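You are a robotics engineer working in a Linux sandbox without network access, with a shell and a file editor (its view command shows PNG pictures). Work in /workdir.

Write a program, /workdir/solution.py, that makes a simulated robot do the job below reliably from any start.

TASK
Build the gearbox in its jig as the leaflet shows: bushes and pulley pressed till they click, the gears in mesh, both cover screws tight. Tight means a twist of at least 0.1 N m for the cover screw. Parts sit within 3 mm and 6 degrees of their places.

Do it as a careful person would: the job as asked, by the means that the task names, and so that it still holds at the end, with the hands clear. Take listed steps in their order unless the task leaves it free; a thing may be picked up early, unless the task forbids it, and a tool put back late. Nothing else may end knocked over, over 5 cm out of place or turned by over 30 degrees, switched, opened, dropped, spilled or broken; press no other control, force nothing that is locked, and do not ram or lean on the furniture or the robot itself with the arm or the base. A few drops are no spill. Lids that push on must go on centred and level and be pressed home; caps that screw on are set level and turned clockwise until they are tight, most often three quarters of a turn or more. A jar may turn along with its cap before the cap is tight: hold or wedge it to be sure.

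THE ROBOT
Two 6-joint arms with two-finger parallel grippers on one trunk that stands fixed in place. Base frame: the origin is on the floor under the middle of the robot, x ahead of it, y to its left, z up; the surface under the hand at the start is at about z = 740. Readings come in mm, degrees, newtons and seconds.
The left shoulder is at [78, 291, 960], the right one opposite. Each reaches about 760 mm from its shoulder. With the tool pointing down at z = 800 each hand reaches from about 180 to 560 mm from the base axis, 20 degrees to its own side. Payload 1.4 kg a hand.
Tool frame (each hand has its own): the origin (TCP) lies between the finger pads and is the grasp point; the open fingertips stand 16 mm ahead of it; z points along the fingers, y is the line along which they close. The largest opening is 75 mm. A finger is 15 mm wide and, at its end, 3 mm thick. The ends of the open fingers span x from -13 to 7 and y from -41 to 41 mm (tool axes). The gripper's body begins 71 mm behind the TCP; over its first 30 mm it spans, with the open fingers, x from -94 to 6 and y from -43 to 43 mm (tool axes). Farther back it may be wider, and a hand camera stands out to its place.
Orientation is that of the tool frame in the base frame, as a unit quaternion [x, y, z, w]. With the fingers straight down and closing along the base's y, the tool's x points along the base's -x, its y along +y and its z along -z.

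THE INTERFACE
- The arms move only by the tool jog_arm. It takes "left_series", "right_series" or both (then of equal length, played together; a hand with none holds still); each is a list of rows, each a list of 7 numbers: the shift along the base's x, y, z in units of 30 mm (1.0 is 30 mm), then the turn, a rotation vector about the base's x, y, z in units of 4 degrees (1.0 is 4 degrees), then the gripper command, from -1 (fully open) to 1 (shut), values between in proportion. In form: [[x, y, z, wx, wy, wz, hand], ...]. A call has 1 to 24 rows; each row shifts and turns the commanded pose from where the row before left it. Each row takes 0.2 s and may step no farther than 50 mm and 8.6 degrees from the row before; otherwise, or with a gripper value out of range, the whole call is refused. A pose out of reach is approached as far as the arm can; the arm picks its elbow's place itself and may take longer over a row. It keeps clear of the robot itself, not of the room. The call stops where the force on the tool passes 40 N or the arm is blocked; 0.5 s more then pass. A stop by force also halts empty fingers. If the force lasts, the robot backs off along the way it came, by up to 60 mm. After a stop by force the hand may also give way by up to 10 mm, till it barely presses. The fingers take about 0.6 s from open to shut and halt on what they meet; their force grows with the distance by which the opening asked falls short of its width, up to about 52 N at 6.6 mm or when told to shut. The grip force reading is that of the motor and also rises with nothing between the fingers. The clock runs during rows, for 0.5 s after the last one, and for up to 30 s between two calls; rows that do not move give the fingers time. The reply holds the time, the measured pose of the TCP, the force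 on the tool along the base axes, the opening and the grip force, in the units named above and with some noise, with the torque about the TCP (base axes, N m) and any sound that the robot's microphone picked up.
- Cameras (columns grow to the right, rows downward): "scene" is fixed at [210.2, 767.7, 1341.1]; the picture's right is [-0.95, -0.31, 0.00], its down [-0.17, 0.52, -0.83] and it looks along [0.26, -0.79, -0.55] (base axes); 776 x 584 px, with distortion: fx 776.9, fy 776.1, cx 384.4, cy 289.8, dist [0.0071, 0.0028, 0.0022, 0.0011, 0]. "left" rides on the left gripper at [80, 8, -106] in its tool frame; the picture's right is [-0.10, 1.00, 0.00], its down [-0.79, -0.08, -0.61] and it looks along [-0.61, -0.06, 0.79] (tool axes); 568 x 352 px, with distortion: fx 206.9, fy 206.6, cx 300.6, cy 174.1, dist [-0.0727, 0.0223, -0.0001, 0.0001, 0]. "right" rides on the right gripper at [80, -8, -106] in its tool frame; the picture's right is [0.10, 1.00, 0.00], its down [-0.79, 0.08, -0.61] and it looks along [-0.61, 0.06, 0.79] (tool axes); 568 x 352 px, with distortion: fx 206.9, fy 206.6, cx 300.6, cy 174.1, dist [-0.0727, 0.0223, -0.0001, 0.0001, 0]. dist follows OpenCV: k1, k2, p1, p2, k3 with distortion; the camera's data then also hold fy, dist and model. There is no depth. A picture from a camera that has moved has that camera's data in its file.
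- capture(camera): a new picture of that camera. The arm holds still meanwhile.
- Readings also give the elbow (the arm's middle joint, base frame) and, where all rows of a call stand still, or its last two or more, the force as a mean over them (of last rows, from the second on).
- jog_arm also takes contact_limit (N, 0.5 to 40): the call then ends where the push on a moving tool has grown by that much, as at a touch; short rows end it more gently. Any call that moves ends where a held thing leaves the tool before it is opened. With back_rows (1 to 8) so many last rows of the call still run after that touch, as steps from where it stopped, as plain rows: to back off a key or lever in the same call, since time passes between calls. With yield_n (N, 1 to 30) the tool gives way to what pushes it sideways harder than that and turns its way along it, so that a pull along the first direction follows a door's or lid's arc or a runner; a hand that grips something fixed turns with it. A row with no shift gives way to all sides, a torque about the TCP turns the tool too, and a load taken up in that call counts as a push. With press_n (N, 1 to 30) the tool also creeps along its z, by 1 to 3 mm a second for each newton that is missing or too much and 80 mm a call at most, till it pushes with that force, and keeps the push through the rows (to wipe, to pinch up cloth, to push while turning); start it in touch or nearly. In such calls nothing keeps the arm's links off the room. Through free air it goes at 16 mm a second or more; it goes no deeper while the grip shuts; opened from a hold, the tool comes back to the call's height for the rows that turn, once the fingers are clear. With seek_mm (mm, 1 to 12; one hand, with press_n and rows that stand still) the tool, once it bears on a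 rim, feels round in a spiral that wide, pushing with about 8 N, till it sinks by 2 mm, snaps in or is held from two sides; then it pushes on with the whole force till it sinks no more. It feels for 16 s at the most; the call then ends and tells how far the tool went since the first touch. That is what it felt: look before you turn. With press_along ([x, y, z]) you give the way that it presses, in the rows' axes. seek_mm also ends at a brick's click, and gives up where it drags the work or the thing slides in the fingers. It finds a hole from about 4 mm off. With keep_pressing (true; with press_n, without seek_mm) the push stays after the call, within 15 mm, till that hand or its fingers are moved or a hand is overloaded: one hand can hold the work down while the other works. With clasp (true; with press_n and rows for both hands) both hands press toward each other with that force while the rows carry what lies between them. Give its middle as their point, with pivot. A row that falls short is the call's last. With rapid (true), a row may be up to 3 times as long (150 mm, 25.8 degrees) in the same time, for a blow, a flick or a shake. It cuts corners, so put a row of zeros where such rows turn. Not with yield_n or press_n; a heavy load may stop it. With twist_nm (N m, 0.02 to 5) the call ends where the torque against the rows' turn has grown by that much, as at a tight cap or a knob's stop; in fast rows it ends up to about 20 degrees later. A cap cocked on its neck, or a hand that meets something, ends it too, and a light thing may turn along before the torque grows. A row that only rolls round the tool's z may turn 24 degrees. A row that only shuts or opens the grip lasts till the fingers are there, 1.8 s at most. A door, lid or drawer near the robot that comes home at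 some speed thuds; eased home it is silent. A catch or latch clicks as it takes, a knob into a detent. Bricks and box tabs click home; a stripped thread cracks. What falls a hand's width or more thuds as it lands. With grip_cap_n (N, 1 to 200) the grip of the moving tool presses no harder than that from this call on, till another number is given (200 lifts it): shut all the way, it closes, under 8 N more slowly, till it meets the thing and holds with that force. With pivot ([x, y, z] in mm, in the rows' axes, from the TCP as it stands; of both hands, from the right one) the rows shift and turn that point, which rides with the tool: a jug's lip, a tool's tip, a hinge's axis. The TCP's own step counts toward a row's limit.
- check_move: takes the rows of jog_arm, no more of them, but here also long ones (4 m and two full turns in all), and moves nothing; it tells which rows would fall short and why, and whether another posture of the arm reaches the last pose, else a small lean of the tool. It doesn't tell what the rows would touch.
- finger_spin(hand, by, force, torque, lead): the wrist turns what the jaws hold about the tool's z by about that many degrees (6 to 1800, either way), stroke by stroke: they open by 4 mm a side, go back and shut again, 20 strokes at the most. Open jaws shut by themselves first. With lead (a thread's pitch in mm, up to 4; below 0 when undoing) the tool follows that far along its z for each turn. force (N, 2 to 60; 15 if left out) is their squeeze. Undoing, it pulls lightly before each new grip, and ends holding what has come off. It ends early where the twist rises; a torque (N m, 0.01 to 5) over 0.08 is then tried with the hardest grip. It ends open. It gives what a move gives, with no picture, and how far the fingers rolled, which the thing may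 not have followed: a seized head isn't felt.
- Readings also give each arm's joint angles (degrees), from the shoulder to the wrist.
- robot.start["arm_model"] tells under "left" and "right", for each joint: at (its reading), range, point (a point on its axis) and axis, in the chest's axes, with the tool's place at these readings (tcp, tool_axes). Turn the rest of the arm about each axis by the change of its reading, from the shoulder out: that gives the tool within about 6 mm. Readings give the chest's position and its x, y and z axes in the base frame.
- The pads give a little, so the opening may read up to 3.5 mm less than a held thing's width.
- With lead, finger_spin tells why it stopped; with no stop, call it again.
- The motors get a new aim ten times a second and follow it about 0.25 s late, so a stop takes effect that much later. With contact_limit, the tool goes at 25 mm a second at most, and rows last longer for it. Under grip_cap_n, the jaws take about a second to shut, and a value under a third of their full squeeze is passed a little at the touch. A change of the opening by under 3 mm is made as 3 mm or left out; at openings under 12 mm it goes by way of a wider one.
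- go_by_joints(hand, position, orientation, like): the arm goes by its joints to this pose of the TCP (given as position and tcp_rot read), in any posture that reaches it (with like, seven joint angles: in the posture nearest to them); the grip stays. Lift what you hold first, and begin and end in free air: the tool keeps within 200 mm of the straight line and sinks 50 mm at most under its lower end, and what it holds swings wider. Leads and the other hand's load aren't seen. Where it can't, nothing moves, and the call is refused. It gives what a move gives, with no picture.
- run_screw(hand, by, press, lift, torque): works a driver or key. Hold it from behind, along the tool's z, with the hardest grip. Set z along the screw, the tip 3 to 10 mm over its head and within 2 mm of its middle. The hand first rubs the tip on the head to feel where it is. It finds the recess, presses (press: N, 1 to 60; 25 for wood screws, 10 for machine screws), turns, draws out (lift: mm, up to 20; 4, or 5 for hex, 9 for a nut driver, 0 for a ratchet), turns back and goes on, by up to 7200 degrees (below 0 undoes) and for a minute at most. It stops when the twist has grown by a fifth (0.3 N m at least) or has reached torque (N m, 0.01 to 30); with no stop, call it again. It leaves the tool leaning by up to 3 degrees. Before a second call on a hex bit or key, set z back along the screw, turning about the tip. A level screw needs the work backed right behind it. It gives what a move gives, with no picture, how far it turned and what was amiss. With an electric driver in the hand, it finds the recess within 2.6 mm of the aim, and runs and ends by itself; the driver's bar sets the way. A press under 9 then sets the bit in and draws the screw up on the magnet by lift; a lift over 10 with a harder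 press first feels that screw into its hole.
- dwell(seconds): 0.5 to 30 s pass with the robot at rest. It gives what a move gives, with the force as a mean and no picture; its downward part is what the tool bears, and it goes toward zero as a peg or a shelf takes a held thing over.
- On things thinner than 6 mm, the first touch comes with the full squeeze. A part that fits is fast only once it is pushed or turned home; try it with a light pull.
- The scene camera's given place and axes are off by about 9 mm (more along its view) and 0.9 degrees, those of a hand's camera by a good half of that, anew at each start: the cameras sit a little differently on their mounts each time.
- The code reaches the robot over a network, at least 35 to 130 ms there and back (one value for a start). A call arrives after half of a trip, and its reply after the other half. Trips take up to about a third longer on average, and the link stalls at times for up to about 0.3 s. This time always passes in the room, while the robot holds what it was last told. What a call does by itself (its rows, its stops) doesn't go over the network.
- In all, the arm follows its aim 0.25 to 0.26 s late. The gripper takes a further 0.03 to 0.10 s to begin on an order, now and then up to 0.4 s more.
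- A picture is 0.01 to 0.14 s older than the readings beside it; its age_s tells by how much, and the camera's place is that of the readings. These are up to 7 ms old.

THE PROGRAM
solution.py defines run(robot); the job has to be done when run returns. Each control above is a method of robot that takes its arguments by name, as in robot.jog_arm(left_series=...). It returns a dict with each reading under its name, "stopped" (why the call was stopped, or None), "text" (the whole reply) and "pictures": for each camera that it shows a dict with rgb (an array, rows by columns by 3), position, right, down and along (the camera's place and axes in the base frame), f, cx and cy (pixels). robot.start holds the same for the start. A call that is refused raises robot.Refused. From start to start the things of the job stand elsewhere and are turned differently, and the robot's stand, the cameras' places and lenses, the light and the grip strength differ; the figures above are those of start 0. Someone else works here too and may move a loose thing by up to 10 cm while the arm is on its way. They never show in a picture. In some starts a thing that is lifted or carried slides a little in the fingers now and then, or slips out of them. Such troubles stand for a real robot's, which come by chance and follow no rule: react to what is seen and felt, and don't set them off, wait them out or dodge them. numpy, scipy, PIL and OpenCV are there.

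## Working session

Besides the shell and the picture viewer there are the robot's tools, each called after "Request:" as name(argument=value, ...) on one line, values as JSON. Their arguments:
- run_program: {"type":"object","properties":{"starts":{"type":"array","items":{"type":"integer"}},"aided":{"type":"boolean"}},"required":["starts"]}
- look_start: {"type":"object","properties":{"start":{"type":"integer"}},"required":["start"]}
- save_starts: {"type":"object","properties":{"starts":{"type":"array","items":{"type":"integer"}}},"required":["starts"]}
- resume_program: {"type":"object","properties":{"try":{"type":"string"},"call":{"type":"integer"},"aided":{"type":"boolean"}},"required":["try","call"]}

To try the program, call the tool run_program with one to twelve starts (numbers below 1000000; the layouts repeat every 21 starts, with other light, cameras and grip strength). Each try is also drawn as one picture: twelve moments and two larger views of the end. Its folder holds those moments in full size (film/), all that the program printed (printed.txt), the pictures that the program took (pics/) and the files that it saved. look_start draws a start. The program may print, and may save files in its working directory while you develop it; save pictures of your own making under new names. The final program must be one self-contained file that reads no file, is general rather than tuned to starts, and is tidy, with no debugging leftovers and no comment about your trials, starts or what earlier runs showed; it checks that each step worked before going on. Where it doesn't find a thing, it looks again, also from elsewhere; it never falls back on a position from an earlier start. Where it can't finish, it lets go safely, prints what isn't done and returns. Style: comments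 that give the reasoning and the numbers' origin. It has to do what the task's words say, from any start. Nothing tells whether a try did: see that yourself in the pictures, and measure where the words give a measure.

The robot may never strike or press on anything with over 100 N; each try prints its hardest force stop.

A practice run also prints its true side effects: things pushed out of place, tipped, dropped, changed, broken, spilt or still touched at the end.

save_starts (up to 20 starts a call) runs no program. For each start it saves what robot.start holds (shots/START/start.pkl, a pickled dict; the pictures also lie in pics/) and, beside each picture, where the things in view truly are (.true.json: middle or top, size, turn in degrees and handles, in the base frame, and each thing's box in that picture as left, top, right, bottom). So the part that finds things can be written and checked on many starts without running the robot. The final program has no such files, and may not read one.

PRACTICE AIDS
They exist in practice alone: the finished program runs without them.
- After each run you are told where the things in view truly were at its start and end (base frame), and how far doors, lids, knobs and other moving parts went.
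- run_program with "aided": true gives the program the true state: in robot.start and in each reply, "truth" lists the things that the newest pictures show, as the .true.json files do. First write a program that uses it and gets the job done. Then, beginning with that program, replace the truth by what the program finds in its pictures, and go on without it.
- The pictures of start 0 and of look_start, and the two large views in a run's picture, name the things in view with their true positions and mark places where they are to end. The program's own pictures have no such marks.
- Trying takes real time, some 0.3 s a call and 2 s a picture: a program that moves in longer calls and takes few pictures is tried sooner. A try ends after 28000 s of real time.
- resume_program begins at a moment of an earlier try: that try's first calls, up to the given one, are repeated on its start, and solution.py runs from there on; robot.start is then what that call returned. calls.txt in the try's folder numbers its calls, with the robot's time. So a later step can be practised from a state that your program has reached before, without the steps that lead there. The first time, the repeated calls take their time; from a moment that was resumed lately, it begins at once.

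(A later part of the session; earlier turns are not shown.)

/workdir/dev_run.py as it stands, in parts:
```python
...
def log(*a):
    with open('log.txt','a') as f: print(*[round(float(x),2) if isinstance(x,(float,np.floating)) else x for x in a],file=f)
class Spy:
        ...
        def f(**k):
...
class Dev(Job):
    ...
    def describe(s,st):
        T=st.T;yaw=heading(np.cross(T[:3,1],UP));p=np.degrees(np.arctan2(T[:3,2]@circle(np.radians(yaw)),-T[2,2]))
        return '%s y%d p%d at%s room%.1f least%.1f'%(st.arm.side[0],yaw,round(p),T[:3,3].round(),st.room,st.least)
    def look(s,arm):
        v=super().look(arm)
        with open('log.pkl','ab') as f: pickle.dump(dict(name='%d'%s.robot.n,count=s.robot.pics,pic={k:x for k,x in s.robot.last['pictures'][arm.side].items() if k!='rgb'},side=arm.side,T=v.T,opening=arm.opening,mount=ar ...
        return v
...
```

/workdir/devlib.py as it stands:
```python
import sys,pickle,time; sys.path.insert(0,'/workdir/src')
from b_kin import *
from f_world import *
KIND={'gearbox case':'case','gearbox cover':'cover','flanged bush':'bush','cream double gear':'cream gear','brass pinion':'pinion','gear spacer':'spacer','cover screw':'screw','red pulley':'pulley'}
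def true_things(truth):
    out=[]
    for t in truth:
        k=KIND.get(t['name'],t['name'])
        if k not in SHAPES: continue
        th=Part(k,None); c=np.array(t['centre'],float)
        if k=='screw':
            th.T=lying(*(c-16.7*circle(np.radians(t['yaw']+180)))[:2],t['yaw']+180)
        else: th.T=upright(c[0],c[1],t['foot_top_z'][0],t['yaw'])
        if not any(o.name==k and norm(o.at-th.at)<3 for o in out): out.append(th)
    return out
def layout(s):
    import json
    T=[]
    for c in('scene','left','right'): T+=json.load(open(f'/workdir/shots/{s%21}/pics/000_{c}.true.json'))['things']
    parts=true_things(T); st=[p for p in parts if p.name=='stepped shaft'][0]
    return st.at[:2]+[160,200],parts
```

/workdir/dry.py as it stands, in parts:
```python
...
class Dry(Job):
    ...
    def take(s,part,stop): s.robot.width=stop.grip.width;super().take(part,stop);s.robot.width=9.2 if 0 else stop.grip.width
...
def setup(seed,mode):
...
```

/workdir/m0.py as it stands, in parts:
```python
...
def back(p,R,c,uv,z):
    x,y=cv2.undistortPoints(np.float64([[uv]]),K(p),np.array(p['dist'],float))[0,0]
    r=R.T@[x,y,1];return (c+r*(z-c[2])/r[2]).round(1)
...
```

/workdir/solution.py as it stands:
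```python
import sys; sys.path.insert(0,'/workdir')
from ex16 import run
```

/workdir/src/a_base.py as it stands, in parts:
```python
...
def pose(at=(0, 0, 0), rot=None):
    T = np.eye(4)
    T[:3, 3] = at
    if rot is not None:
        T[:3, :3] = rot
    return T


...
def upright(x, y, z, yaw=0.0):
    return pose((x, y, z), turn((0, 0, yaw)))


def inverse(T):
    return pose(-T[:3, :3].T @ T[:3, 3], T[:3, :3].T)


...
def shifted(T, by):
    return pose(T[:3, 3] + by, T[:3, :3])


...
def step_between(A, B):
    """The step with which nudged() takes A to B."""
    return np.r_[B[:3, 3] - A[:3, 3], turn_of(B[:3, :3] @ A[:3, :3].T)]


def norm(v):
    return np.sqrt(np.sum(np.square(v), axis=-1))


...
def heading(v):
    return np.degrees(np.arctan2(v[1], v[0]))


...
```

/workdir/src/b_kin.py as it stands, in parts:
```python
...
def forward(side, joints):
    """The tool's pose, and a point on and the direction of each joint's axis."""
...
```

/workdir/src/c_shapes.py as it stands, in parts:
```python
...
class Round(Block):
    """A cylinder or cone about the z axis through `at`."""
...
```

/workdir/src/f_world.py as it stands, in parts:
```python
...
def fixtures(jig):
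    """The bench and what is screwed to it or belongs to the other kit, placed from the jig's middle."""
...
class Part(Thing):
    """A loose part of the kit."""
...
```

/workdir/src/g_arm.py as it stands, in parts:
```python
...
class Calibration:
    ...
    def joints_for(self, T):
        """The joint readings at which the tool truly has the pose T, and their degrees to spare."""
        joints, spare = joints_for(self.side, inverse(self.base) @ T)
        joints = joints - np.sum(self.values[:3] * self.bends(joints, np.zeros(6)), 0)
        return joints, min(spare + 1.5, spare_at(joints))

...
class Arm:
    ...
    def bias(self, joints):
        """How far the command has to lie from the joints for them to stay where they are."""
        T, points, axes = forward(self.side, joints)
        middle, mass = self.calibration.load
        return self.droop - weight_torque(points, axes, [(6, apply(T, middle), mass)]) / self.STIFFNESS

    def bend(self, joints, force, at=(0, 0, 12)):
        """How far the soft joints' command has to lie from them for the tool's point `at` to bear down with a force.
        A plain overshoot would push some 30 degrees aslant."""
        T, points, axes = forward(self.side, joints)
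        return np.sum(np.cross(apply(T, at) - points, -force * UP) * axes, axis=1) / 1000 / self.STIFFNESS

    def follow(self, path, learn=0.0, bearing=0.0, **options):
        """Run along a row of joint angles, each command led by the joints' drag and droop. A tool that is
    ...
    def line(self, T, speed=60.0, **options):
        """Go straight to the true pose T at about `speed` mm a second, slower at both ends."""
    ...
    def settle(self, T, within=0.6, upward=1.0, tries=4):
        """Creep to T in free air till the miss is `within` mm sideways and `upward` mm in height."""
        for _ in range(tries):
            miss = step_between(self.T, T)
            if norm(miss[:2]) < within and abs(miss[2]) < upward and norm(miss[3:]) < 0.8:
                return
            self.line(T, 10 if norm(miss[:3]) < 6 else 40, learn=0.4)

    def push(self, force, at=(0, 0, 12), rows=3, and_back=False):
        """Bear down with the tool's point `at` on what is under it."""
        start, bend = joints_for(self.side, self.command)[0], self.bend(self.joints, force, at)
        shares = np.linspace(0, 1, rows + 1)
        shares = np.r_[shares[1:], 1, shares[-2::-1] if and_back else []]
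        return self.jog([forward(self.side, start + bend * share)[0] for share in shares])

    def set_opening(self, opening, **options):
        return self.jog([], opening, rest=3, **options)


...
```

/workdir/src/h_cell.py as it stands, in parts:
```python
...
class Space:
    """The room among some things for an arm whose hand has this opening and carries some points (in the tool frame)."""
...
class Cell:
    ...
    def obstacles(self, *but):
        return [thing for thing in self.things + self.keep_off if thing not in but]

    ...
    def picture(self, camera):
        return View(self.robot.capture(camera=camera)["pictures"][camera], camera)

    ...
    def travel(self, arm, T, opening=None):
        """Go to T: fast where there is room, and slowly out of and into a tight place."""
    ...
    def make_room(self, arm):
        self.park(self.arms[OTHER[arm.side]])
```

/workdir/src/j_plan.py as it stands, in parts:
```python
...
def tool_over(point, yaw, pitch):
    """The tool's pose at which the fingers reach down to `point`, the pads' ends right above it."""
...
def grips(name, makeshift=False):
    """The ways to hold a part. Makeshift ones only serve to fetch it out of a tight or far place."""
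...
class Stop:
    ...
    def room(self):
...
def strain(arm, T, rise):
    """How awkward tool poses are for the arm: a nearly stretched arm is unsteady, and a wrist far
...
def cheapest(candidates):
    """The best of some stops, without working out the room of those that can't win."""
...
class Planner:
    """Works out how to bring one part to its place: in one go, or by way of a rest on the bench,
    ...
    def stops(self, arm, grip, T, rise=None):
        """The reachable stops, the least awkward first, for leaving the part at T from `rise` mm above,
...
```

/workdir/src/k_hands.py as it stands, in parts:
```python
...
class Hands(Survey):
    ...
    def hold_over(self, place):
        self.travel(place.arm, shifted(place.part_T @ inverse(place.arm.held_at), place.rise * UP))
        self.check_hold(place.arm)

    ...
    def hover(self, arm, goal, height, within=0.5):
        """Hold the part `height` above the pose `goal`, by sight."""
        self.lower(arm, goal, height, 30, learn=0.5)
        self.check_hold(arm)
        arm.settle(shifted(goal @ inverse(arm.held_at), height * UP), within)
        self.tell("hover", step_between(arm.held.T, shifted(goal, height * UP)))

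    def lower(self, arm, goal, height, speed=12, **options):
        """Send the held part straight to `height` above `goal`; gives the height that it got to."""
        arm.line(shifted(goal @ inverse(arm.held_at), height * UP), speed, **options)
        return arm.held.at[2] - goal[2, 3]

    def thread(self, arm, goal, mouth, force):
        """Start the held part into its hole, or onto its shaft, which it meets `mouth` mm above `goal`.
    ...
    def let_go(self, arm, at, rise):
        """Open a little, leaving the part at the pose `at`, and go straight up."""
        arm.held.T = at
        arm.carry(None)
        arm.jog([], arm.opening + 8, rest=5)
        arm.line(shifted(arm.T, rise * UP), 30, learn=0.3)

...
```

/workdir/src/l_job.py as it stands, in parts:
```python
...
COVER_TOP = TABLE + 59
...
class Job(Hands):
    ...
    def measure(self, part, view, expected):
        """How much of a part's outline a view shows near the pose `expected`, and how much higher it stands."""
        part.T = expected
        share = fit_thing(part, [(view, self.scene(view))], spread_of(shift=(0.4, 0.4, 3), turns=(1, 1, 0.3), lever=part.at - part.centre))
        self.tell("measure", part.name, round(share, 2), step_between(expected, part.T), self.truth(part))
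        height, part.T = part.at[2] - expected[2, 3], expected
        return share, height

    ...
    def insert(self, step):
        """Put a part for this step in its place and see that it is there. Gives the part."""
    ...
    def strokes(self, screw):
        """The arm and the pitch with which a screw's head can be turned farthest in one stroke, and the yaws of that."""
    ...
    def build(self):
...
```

```bash
cd /workdir; cat > ex17.py <<'EOF'
from dev_run import *
import l_job,f_world,j_plan,i_survey
N=int(os.getcwd().split('start')[-1]) if 'start' in os.getcwd() else 0
L=l_job.LEAFLET;L[:]=[L[0],L[11],L[12+(N%21 in(8,17,13,14))]]
WITH_A=N%21 in(8,14,5,19,3)
TIP=5
SHAPES['driver']=lambda:[Round(0,5,.8,STEEL,2.9),Round(5,46.5,2.9,STEEL),Round(46.5,51,8,RED,11.7),Round(51,61,11.7,RED,10.7),Round(61,71,10.7,RED,14),Round(71,97,14,RED),Round(97,106.5,14,RED,10)]
HOLDS['driver']=(28.0,69.0,75);MASSES['driver']=0.04
class X(Dev):
    def fetch_early(s,step): pass
    def yaw(s,screw):
        ts=[t for t in s.robot.truth or [] if t['name']=='cover screw' and norm(np.array(t['centre'])+s.off-screw.centre)<10]
        return ts[0]['yaw'] if ts else None
    def state(s,arm,about):
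        d=joints_for(arm.side,arm.command)[0]-arm.joints-arm.bias(arm.joints)
        return dict(d=d,joints=arm.joints.copy(),T=arm.T.copy(),force=arm.force,torque=arm.torque,opening=arm.opening,grip=arm.reply[arm.side+'_grasp_force'],tz=arm.torque[2]+np.cross(arm.at-about,arm.force)[2]/1000,stopped=arm.reply['stopped'])
    def tighten(self, screw, seat):
        arm, pitch, yaws = self.strokes(screw)
        at = lambda height, yaw: tool_over(np.r_[seat[:2, 3], COVER_TOP + height], yaw, pitch)
        self.make_room(arm);self.travel(arm, at(20, yaws[0]), 18)
        proud,last=6.2,None
        for number in range(40):
            if number % 4 == 0 or proud < 1.6:
                self.measure(screw, self.look(arm), shifted(seat, max(proud, 0) * UP));y=self.yaw(screw)
                if proud<1 and last is not None and y is not None and (last-y)%360<(yaws[0]-yaws[-1])-25: break
                if not WITH_A and proud<.75: break
                last=y
            height = max(proud - 1, 0.3)
            made = self.stroke(arm, [at(height, yaws[0])] + [at(height - (1 if proud > 5 else 0.3), yaw) for yaw in yaws], screw, proud < 2)
            if made: proud -= made[0]
            elif proud<1: last=None
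        screw.T=seat
        if WITH_A: self.A(arm,screw,seat)
        arm.line(shifted(arm.T,15*UP),30)
        self.B(screw,seat)
    def A(self,arm,screw,seat):
        g=np.random.default_rng(N);head=np.r_[seat[:2,3],COVER_TOP];radial=heading(head-BASES[arm.side])
        P=lambda h,yaw,p,dx: upright(*head,yaw)@tool_over((dx,0,h),0,p)
        space=Space(arm,18,self.obstacles(screw));ways=[]
        for p in (0,15,30,45):
            for y0 in (15,45,-15,75,-45):
                Ts=np.array([P(2,radial+y0-a,p,0) for a in(0,15,30)])
                if strain(arm,Ts,10).max()<4 and min(space.room(shifted(T,UP)) for T in Ts)>1.5: ways.append((p,radial+y0));break
        log('ways',ways);g.shuffle(ways)
        t0=self.robot.t;per=230/len(ways)
        for k,(p,y0) in enumerate(ways):
            arm.line(shifted(arm.T,8*UP),30,learn=.3);arm.line(P(10,y0,p,0),60,learn=.3)
            tests=[(dx,F,0) for dx in(-2.5,0,2.5) for F in(1.5,5)]+[(0,3,tw) for tw in(.08,.11,.15)];tests=[tests[i] for _ in range(3) for i in g.permutation(len(tests))]
            for dx,F,tw in tests:
                if self.robot.t>t0+per*(k+1): break
                self.look(arm);y=self.yaw(screw)
                arm.settle(P(2,y0,p,dx),.8,1.2,3);arm.line(P(0,y0,p,dx),8);arm.push(F,rows=2)
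                arm.jog([],0,rest=4);a=self.state(arm,head);h=step_between(P(0,y0,p,dx),arm.T)[2]
                arm.follow([arm.calibration.joints_for(P(min(h,.5),y0-t,p,dx))[0] for t in(3.5,7.5,15,22.5,30)],bearing=F,**(dict(twist_nm=tw) if tw else {}));b=self.state(arm,head)
                arm.set_opening(18)
                arm.follow([arm.calibration.joints_for(P(3,y0-t,p,dx))[0] for t in np.linspace(-step_between(a['T'],arm.T)[5],0,5)],learn=.2)
                with open('tests.pkl','ab') as f: pickle.dump(dict(side=arm.side,p=p,y0=y0,dx=dx,F=F,tw=tw,a=a,b=b,before=y,head=head,A=P(0,y0,p,0),B=P(0,y0-30,p,0)),f)
                if 'crack' in ' '.join(arm.heard): log('CRACK');return
        self.look(arm);log('final yaw A',self.yaw(screw))
    def B(self,screw,seat):
        head=np.r_[seat[:2,3],COVER_TOP+3.3];RACK['driver']=(60,-150,TIP);home=pose(self.jig+RACK['driver'])
        del self.fixtures['driver'];driver=Part('driver',home);driver.lift=40;self.parts.append(driver)
        planner,best=Planner(self,driver),(np.inf,)
        for arm,grip in itertools.product(self.arms.values(),grips('driver')):
            pick=cheapest(planner.stops(arm,grip,home))
            if not pick: continue
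            yaws=heading(head-BASES[arm.side])+np.arange(90,-91,-6);poses=np.array([upright(*head,y)@grip.T for y in yaws]);space=Space(arm,28,self.obstacles(screw,driver))
            costs=[c if c<np.inf and space.room(T)>6 else np.inf for c,T in zip(strain(arm,poses,20),poses)]
            for first,count in itertools.product(range(len(yaws)),range(11,26,2)):
                if first+count<=len(yaws):
                    best=min(best,(pick.cost+grip.cost/2+max(costs[first:first+count])+60/(count-1),arm,pick,yaws[first:first+count]),key=lambda b:b[0])
        cost,arm,pick,yaws=best;log('driver plan',cost,self.describe(pick),yaws[[0,-1]])
        self.take(driver,pick)
        G=lambda y,d=(0,0,0): upright(*(head+d),y)
        y0=yaws[0];mid=yaws[len(yaws)//2]
        flat=G(mid,(-15,-np.sign(head[1]-self.jig[1])*17,-3.3))
        self.travel(arm,shifted(flat@inverse(arm.held_at),25*UP));self.hover(arm,flat,9)
        hs=[self.lower(arm,flat,h,8) for h in(5,2,-1,-4,-7)];log('touch cover',np.array(hs),arm.held.at-flat[:3,3],arm.force)
        self.picture(arm.side);log('pic',self.robot.pics);more=hs[-1]+.5 if hs[-1]>-4.5 else self.lower(arm,flat,-12,8)+.5
        self.lower(arm,flat,more+14,20,learn=.3);log('longer by',more);head=head+more*UP
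        self.lower(arm,G(y0),10,40,learn=.3);self.hover(arm,G(y0),4)
        found=[]
        for d in ((0,0),(1.6,0),(-1.6,0),(0,1.6),(0,-1.6)):
            aim=G(y0,(*d,0));self.lower(arm,aim,3.5,learn=.2);arm.settle(shifted(aim@inverse(arm.held_at),3*UP),.5,1.2,3);before=arm.held.at-head
            self.lower(arm,aim,-4,10);arm.push(3,arm.held_at[:3,3],2);at=arm.held.at-head;log('probe',d,before,'->',at,arm.force);found.append(at)
            self.lower(arm,aim,3.5,20)
        low=min(f[2] for f in found);spot=np.mean([f for f in found if f[2]<low+.8],axis=0)*[1,1,0]
        for stroke in range(5):
            F=(10,10,14,18,22)[stroke];aim=G(y0,spot)
            self.lower(arm,aim,4,50,learn=.2);self.hover(arm,aim,3);self.lower(arm,aim,low,10);arm.push(F,arm.held_at[:3,3],3);tip=arm.held.at.copy();log('stroke',stroke,F,tip-head,arm.force)
            z=tip[2]
            for y in yaws:
                z=min(z,arm.held.at[2]);T=upright(*tip[:2],z,y)@inverse(arm.held_at)
                j=arm.calibration.joints_for(T)[0];last=arm.joints
                lead=np.clip(2*(j-last),-arm.DRAG,arm.DRAG)
                arm.jog([forward(arm.side,j+lead+arm.bias(j)+arm.bend(j,F,arm.held_at[:3,3]))[0]]);st=self.state(arm,head);tipnow=arm.held.at-head
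                self.picture(arm.side);ty=self.yaw(screw)
                with open('drive.pkl','ab') as f: pickle.dump(dict(side=arm.side,stroke=stroke,F=F,y=y,st=st,yaw=ty,head=head,tip=tipnow,pic=self.robot.pics),f)
                log('  y%.0f'%(y0-y),'screw',ty,tipnow,'tz %.2f d6 %.2f'%(st['tz'],st['d'][5]),arm.force)
                if st['stopped'] or norm(tipnow[:2]-spot[:2])>5: break
            self.lower(arm,arm.held.T,8,20,learn=.2);self.look(arm);log('after stroke',self.yaw(screw),arm.heard)
            if 'crack' in ' '.join(arm.heard): break
        self.lower(arm,arm.held.T,15,30,learn=.2)
        pick.rise=42;self.hold_over(pick);self.thread(arm,pick.part_T,31.8-TIP+more,4);log('down',self.lower(arm,pick.part_T,-2,20));self.let_go(arm,pick.part_T,45);self.look(arm)
    def leave(s): pass
def run(robot):
    Spy.cap=1200
    j=X(Spy(robot))
    try: j.build()
    except Exception: log(traceback.format_exc());print('EXC')
    log('END calls',j.robot.n,'t',j.robot.t)
EOF
cat dry.py | head -60; cat fake.py | head -60
```

```text
"""dry.py seed0 seed1 [real|rand]: kinematic dry run of the job (no pictures); real = the 21 layouts, rand = random layouts"""
import sys,time;sys.path.insert(0,'/workdir/src')
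from dev_run import *
from devlib import layout
class Bot:
    class Refused(Exception): pass
    def __init__(s):
        s.T={k:forward(k,np.array([15. if k=='left' else -15,0,95,72,0,0]))[0] for k in SIDES};s.o=dict(left=75,right=75);s.t=0;s.n=0;s.start=s.rep();s.width=9.2;s.short=0
    def rep(s,txt=''):
        r=dict(stopped=None,text=txt)
        for k in SIDES: r.update({k+'_position':s.T[k][:3,3],k+'_tcp_rot':Rotation.from_matrix(s.T[k][:3,:3]).as_quat(),k+'_opening':s.o[k],k+'_force':[0,0,0],k+'_ft_torque':[0,0,0]})
        return r
    def jog_arm(s,**k):
        side='left' if 'left_series' in k else 'right';rows=np.array(k[side+'_series']);assert len(rows)<=24;s.t+=.2*len(rows)+.6;s.n+=1
        for r in rows:
            T=nudged(s.T[side],r[:6]*[30,30,30,4,4,4])
            if joints_for(side,T)[1]<-.3: s.short+=1;return s.rep('out of reach')
            s.T[side]=T
        s.o[side]=max(37.5*(1-rows[-1,6]),s.width if rows[-1,6]==1 else 0);return s.rep('heard: snap')
class Dry(Job):
    truth=lambda s,p:''
    describe=Dev.describe
    def tell(s,*a):
        if a[0]=='=====': s.out.append('%s %s%s'%(a[1][:3],a[2][0],a[2].split()[2][1:])+('!%s'%a[2].split('room')[1][:3] if float(a[2].split('room')[1].split()[0])<3 else ''))
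        elif a[0] in('FAILED','LOST'): s.out.append('<<%s>>'%a[1])
        elif a[0] in('entry','back out'): s.out[-1]+='^' if a[0]=='entry' else '~'
        elif a[0]=='early': s.out.append('EARLY' if a[3] else 'NOEARLY')
        elif a[0]=='strokes': s.out.append('[%d]'%(a[4][0]-a[4][1]))
        if s.verbose: print(*a)
    def look(s,arm): arm.place(arm.calibration.tool(arm.joints,arm.play));return True
    def locate(s,*a): pass
    def check_hold(s,arm): pass
    def confirm(s,*a): pass
    def measure(s,part,view,e): part.T=e;return 1,0
    def survey(s): pass
    def take(s,part,stop): s.robot.width=stop.grip.width;super().take(part,stop);s.robot.width=9.2 if 0 else stop.grip.width
    def tighten(s,screw,seat):
        arm,pitch,yaws=s.strokes(screw);s.make_room(arm);s.travel(arm,tool_over(np.r_[seat[:2,3],COVER_TOP+20],yaws[0],pitch),18)
        arm.follow([arm.calibration.joints_for(tool_over(np.r_[seat[:2,3],COVER_TOP+12],yaws[0],pitch))[0]]);screw.T=seat
    def persist(s,work,*a):
        try: return work(*a)
        except Failed as t:
            s.tell('FAILED','%s @%s'%(t,[tuple((p.centre-s.jig)[:2].round().astype(int).tolist()) for p in s.loose(a[0].name)]));raise
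Arm.DRAG=Arm.DRAG*0;Arm.push=lambda *a,**k:0;Arm.bias=lambda s,j:0*j
def setup(seed,mode):
    g=np.random.default_rng(seed);j=Dry(Bot());j.out=[''];j.verbose=0
    jig,parts=layout(seed%21);j.fixtures=fx=fixtures(jig)
    for p in parts:
        if p.name=='screw':
            c=p.centre
            for _ in range(50):
                y=g.uniform(0,360);p.T=lying(*(c-16.7*circle(np.radians(y)))[:2],y)
                if min(gap_to(apply(p.T,p.skin),o).min() for o in [*parts,*fx.values()] if o is not p and o.name not in('bench','leaflet'))>3: break
    if mode=='rand':
        pool={}
        for n in range(21):
            jg,ps=layout(n)
            for p in ps: pool.setdefault(p.name if p.name in('case','cover') else 'x',[]).append((p.centre[:2]-jg,heading(p.T[:3,0])))
        done=[p for p in parts if p.name in RACK]
        for p in sorted(parts,key=lambda p:-p.reach):
"""kinematics-only stand-in for the robot, to catch bugs before a run"""
from aid import *
from kin0 import load
class Fake:
    class Refused(Exception): pass
    def __init__(s,n):
        import json
        s.start=load(n);T=[]
        for c in('scene','left','right'): T+=json.load(open(f'/workdir/shots/{n}/pics/000_{c}.true.json'))['things']
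        s.start['truth']=T;s.r=dict(s.start);s.r['stopped']=None;s.r['text']=''
    def jog_arm(s,**k):
        for side in SIDES:
            for row in k.get(side+'_series',[]):
                T=nudged(pose(s.r[side+'_position'],Rotation.from_quat(s.r[side+'_tcp_rot']).as_matrix()),np.array(row[:6])*[30,30,30,4,4,4])
                s.r[side+'_position']=T[:3,3];s.r[side+'_tcp_rot']=Rotation.from_matrix(T[:3,:3]).as_quat();s.r[side+'_opening']=37.5*(1-row[6])
        return dict(s.r)
    def capture(s,camera):
        p=dict(s.start['pictures'][camera]);p['rgb']=p['rgb']*0+80;return dict(pictures={camera:p})
if __name__=='__main__':
    import importlib,os;m=importlib.import_module(sys.argv[1]);os.makedirs('/tmp/f',exist_ok=True);f=Fake(int(sys.argv[2]));os.chdir('/tmp/f');open('log.txt','w');m.run(f)
```

```bash
mkdir -p /tmp/dB && cd /tmp/dB && rm -f * && cat > t.py <<'EOF'
import sys;sys.path.insert(0,'/workdir')
import dry,ex17
from dry import *
import l_job
for seed in range(int(sys.argv[1]),21,3):
  for sy in(65,-65):
    j=dry.setup(seed,'real');j.robot.pics=0;j.robot.truth=None
    j.parts=[p for p in j.parts if p.name in('pulley',)]+[Part('case',upright(*(j.jig+(0,0,10)),90)),Part('cover',upright(*(j.jig+(0,0,36)),90)),Part('black shaft',pose(j.jig+(0,-31.5,12))),Part('stepped shaft',pose(j.jig+(0,31.5,12)))]
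    s=Part('screw',pose(j.jig+(0,sy,29)));j.parts.append(s)
    j.picture=lambda side:None;j.yaw=lambda s:0;j.state=lambda arm,about:dict(tz=0,d=np.zeros(6),stopped=None)
    out=[];ex17.log=lambda *a: out.append(a)
    try: ex17.X.B(j,s,s.T);r='ok'
    except Exception as e: r=traceback.format_exc()[-300:]
    print(seed,sy,j.jig[:2],out[0][1:] if out else '',r,j.robot.short,'t%d'%j.robot.t,flush=True)
EOF
nproc; for k in 0 1 2; do OMP_NUM_THREADS=1 timeout 550 python t.py $k > o$k.txt 2>&1 & done; wait; cat o?.txt | sed 's/np.float64//g' | cut -c1-220
```

```text
2
0 65 [540.  40.] ((5.504978510623699), 'l y-40 p50 at[ 594. -105.  828.] room21.3 least0.8', array([ 43.9, -88.1])) ok 0 t136
0 -65 [540.  40.] ((5.010409247123473), 'r y20 p45 at[ 594. -112.  829.] room30.0 least0.2', array([ 83.8, -24.2])) ok 0 t142
3 65 [540.  90.] ((5.225466888739154), 'l y-30 p50 at[593. -56. 828.] room22.7 least0.5', array([ 49.2, -82.8])) ok 0 t147
3 -65 [540.  90.] ((5.281157597397858), 'r y20 p50 at[593. -63. 828.] room30.0 least0.2', array([ 88.1, -19.9])) ok 0 t131
6 65 [490.  40.] ((4.873734028277676), 'l y-40 p45 at[ 545. -106.  829.] room24.6 least0.5', array([ 47.6, -96.4])) ok 0 t133
6 -65 [490.  40.] ((4.4044381809929005), 'r y20 p35 at[ 545. -112.  830.] room30.0 least0.2', array([ 98.6, -33.4])) ok 0 t128
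9 65 [540. -10.] ((5.803949175667229), 'r y19 p55 at[ 592. -163.  828.] room30.0 least0.2', array([ 84.5, -11.5])) ok 0 t132
9 -65 [540. -10.] ((4.756130497325424), 'r y20 p40 at[ 594. -162.  830.] room30.0 least0.2', array([ 85.1, -34.9])) ok 0 t145
12 65 [540.  40.] ((5.8019102211000035), 'l y-40 p55 at[ 594. -105.  828.] room10.4 least0.6', array([ 43.9, -88.1])) ok 0 t136
12 -65 [540.  40.] ((5.096071150504329), 'r y20 p45 at[ 594. -112.  829.] room30.0 least0.2', array([ 83.8, -24.2])) ok 0 t142
15 65 [540.  40.] ((5.418142336616583), 'l y-40 p50 at[ 594. -105.  828.] room21.3 least0.8', array([ 43.9, -88.1])) ok 0 t136
15 -65 [540.  40.] ((5.124852943926575), 'r y20 p45 at[ 594. -112.  829.] room30.0 least0.2', array([ 83.8, -24.2])) ok 0 t142
18 65 [590. -60.] ((5.991853117967248), 'r y10 p60 at[ 641. -212.  827.] room30.0 least0.2', array([ 77.9, -18.1])) ok 0 t150
18 -65 [590. -60.] ((5.189979897594893), 'r y10 p50 at[ 643. -211.  828.] room30.0 least0.2', array([ 72.3, -35.7])) ok 0 t146
1 65 [590. -10.] ((6.824558209482098), 'r y20 p60 at[ 641. -163.  827.] room30.0 least0.2', array([75.8, -8.2])) ok 0 t151
1 -65 [590. -10.] ((5.639848192611474), 'r y19 p55 at[ 642. -163.  828.] room30.0 least0.2', array([ 77., -31.])) ok 0 t147
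4 65 [490.  90.] ((4.592412247284829), 'l y-40 p40 at[545. -56. 830.] room30.0 least0.5', array([ 53.4, -90.6])) ok 0 t148
4 -65 [490.  90.] ((4.745715105632569), 'l y-40 p40 at[545. -56. 830.] room30.0 least0.5', array([ 33.4, -98.6])) ok 0 t132
7 65 [590. -60.] ((6.340770163327854), 'r y10 p60 at[ 641. -212.  827.] room30.0 least0.2', array([ 77.9, -18.1])) ok 0 t152
7 -65 [590. -60.] ((5.500209621302458), 'r y10 p55 at[ 642. -211.  828.] room30.0 least0.2', array([ 72.3, -35.7])) te(arm.calibration.tool(joints, arm.play)))
    ~~~~~~~~~~^^^^^^^^^^^^^^^^^^^^^^^^^^^^^^^^^^^^^^^^^^^^^^^^^^^^^^^^^^^^^^^^^^^^
  File "/workdir/src/h_cell.py", line 172, in hurry
    raise Failed(f"there is no clear way for the {arm.side} arm")
a_base.Failed: there is no clear way for the right arm
 0 t132
10 65 [ 590. -110.] ((5.665927002790612), 'r y0 p55 at[ 642. -260.  828.] room30.0 least0.2', array([ 79.7, -28.3])) ok 0 t146
10 -65 [ 590. -110.] ((5.04625807660015), 'r y0 p50 at[ 642. -260.  828.] room30.0 least0.2', array([ 73.3, -46.7])) ok 0 t146
13 65 [540. -60.] ((5.024852106415754), 'r y10 p45 at[ 593. -211.  829.] room30.0 least0.2', array([ 86.4, -21.6])) ok 0 t144
13 -65 [540. -60.] ((4.218075323480758), 'r y10 p30 at[ 596. -211.  830.] room30.0 least0.2', array([ 86., -46.])) ok 0 t146
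16 65 [590. -60.] ((5.833877655406049), 'r y10 p55 at[ 642. -211.  828.] room30.0 least0.2', array([ 77.9, -18.1])) ok 0 t149
16 -65 [590. -60.] ((5.0717012024449595), 'r y10 p50 at[ 643. -211.  828.] room30.0 least0.2', array([ 78.3, -41.7])) ok 0 t150
19 65 [490.  40.] ((4.784432814003312), 'l y-40 p45 at[ 545. -106.  829.] room24.6 least0.5', array([ 47.6, -96.4])) ok 0 t131
19 -65 [490.  40.] ((4.315752892463003), 'r y20 p35 at[ 545. -112.  830.] room30.0 least0.2', array([ 98.6, -33.4])) ok 0 t128
2 65 [590. -10.] ((6.475893971247168), 'r y10 p60 at[ 641. -162.  827.] room30.0 least0.2', array([75.8, -8.2])) ok 0 t148
2 -65 [590. -10.] ((5.3802448805473295), 'r y10 p50 at[ 643. -161.  828.] room30.0 least0.2', array([ 77., -31.])) ok 0 t147
5 65 [490. -10.] ((5.206903595514024), 'r y10 p45 at[ 543. -161.  829.] room30.0 least0.2', array([ 93.5, -14.5])) ok 0 t132
5 -65 [490. -10.] ((4.302007942776336), 'r y10 p30 at[ 546. -161.  830.] room30.0 least0.2', array([ 93.6, -38.4])) ok 0 t127
8 65 [490. -60.] ((4.734285046766779), 'r y10 p40 at[ 544. -211.  830.] room30.0 least0.2', array([ 95.4, -24.6])) ok 0 t131
8 -65 [490. -60.] ((4.159992054321149), 'r y10 p30 at[ 546. -211.  830.] room30.0 least0.2', array([ 94.1, -49.9])) ok 0 t143
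11 65 [540. -10.] ((5.81070083230107), 'r y10 p55 at[ 592. -161.  828.] room30.0 least0.2', array([ 84.5, -11.5])) ok 0 t133
11 -65 [540. -10.] ((4.810966054959137), 'r y10 p45 at[ 593. -161.  829.] room30.0 least0.2', array([ 85.1, -34.9])) ok 0 t146
14 65 [ 540. -110.] ((4.972743491375766), 'r y10 p45 at[ 593. -261.  829.] room30.0 least0.2', array([ 88., -32.])) ok 0 t146
14 -65 [ 540. -110.] ((4.402892475323213), 'r y10 p35 at[ 595. -261.  830.] room30.0 least0.2', array([ 80.6, -51.4])) ok 0 t143
17 65 [490. -60.] ((4.592331538880877), 'r y10 p35 at[ 545. -211.  830.] room30.0 least0.2', array([ 95.4, -24.6])) ok 0 t130
17 -65 [490. -60.] ((3.9937306844812177), 'r y10 p25 at[ 547. -211.  830.] room30.0 least0.2', array([ 94.1, -49.9])) ok 0 t141
20 65 [590. -10.] ((6.525764769746314), 'r y10 p60 at[ 641. -162.  827.] room30.0 least0.2', array([75.8, -8.2])) ok 0 t148
20 -65 [590. -10.] ((5.442311659075147), 'r y10 p55 at[ 642. -161.  828.] room30.0 least0.2', array([ 77., -31.])) ok 0 t144
```

```bash
cd /workdir; sed -i 's/from ex16 import/from ex17 import/' solution.py; cat solution.py
```

```text
import sys; sys.path.insert(0,'/workdir')
from ex17 import run
```

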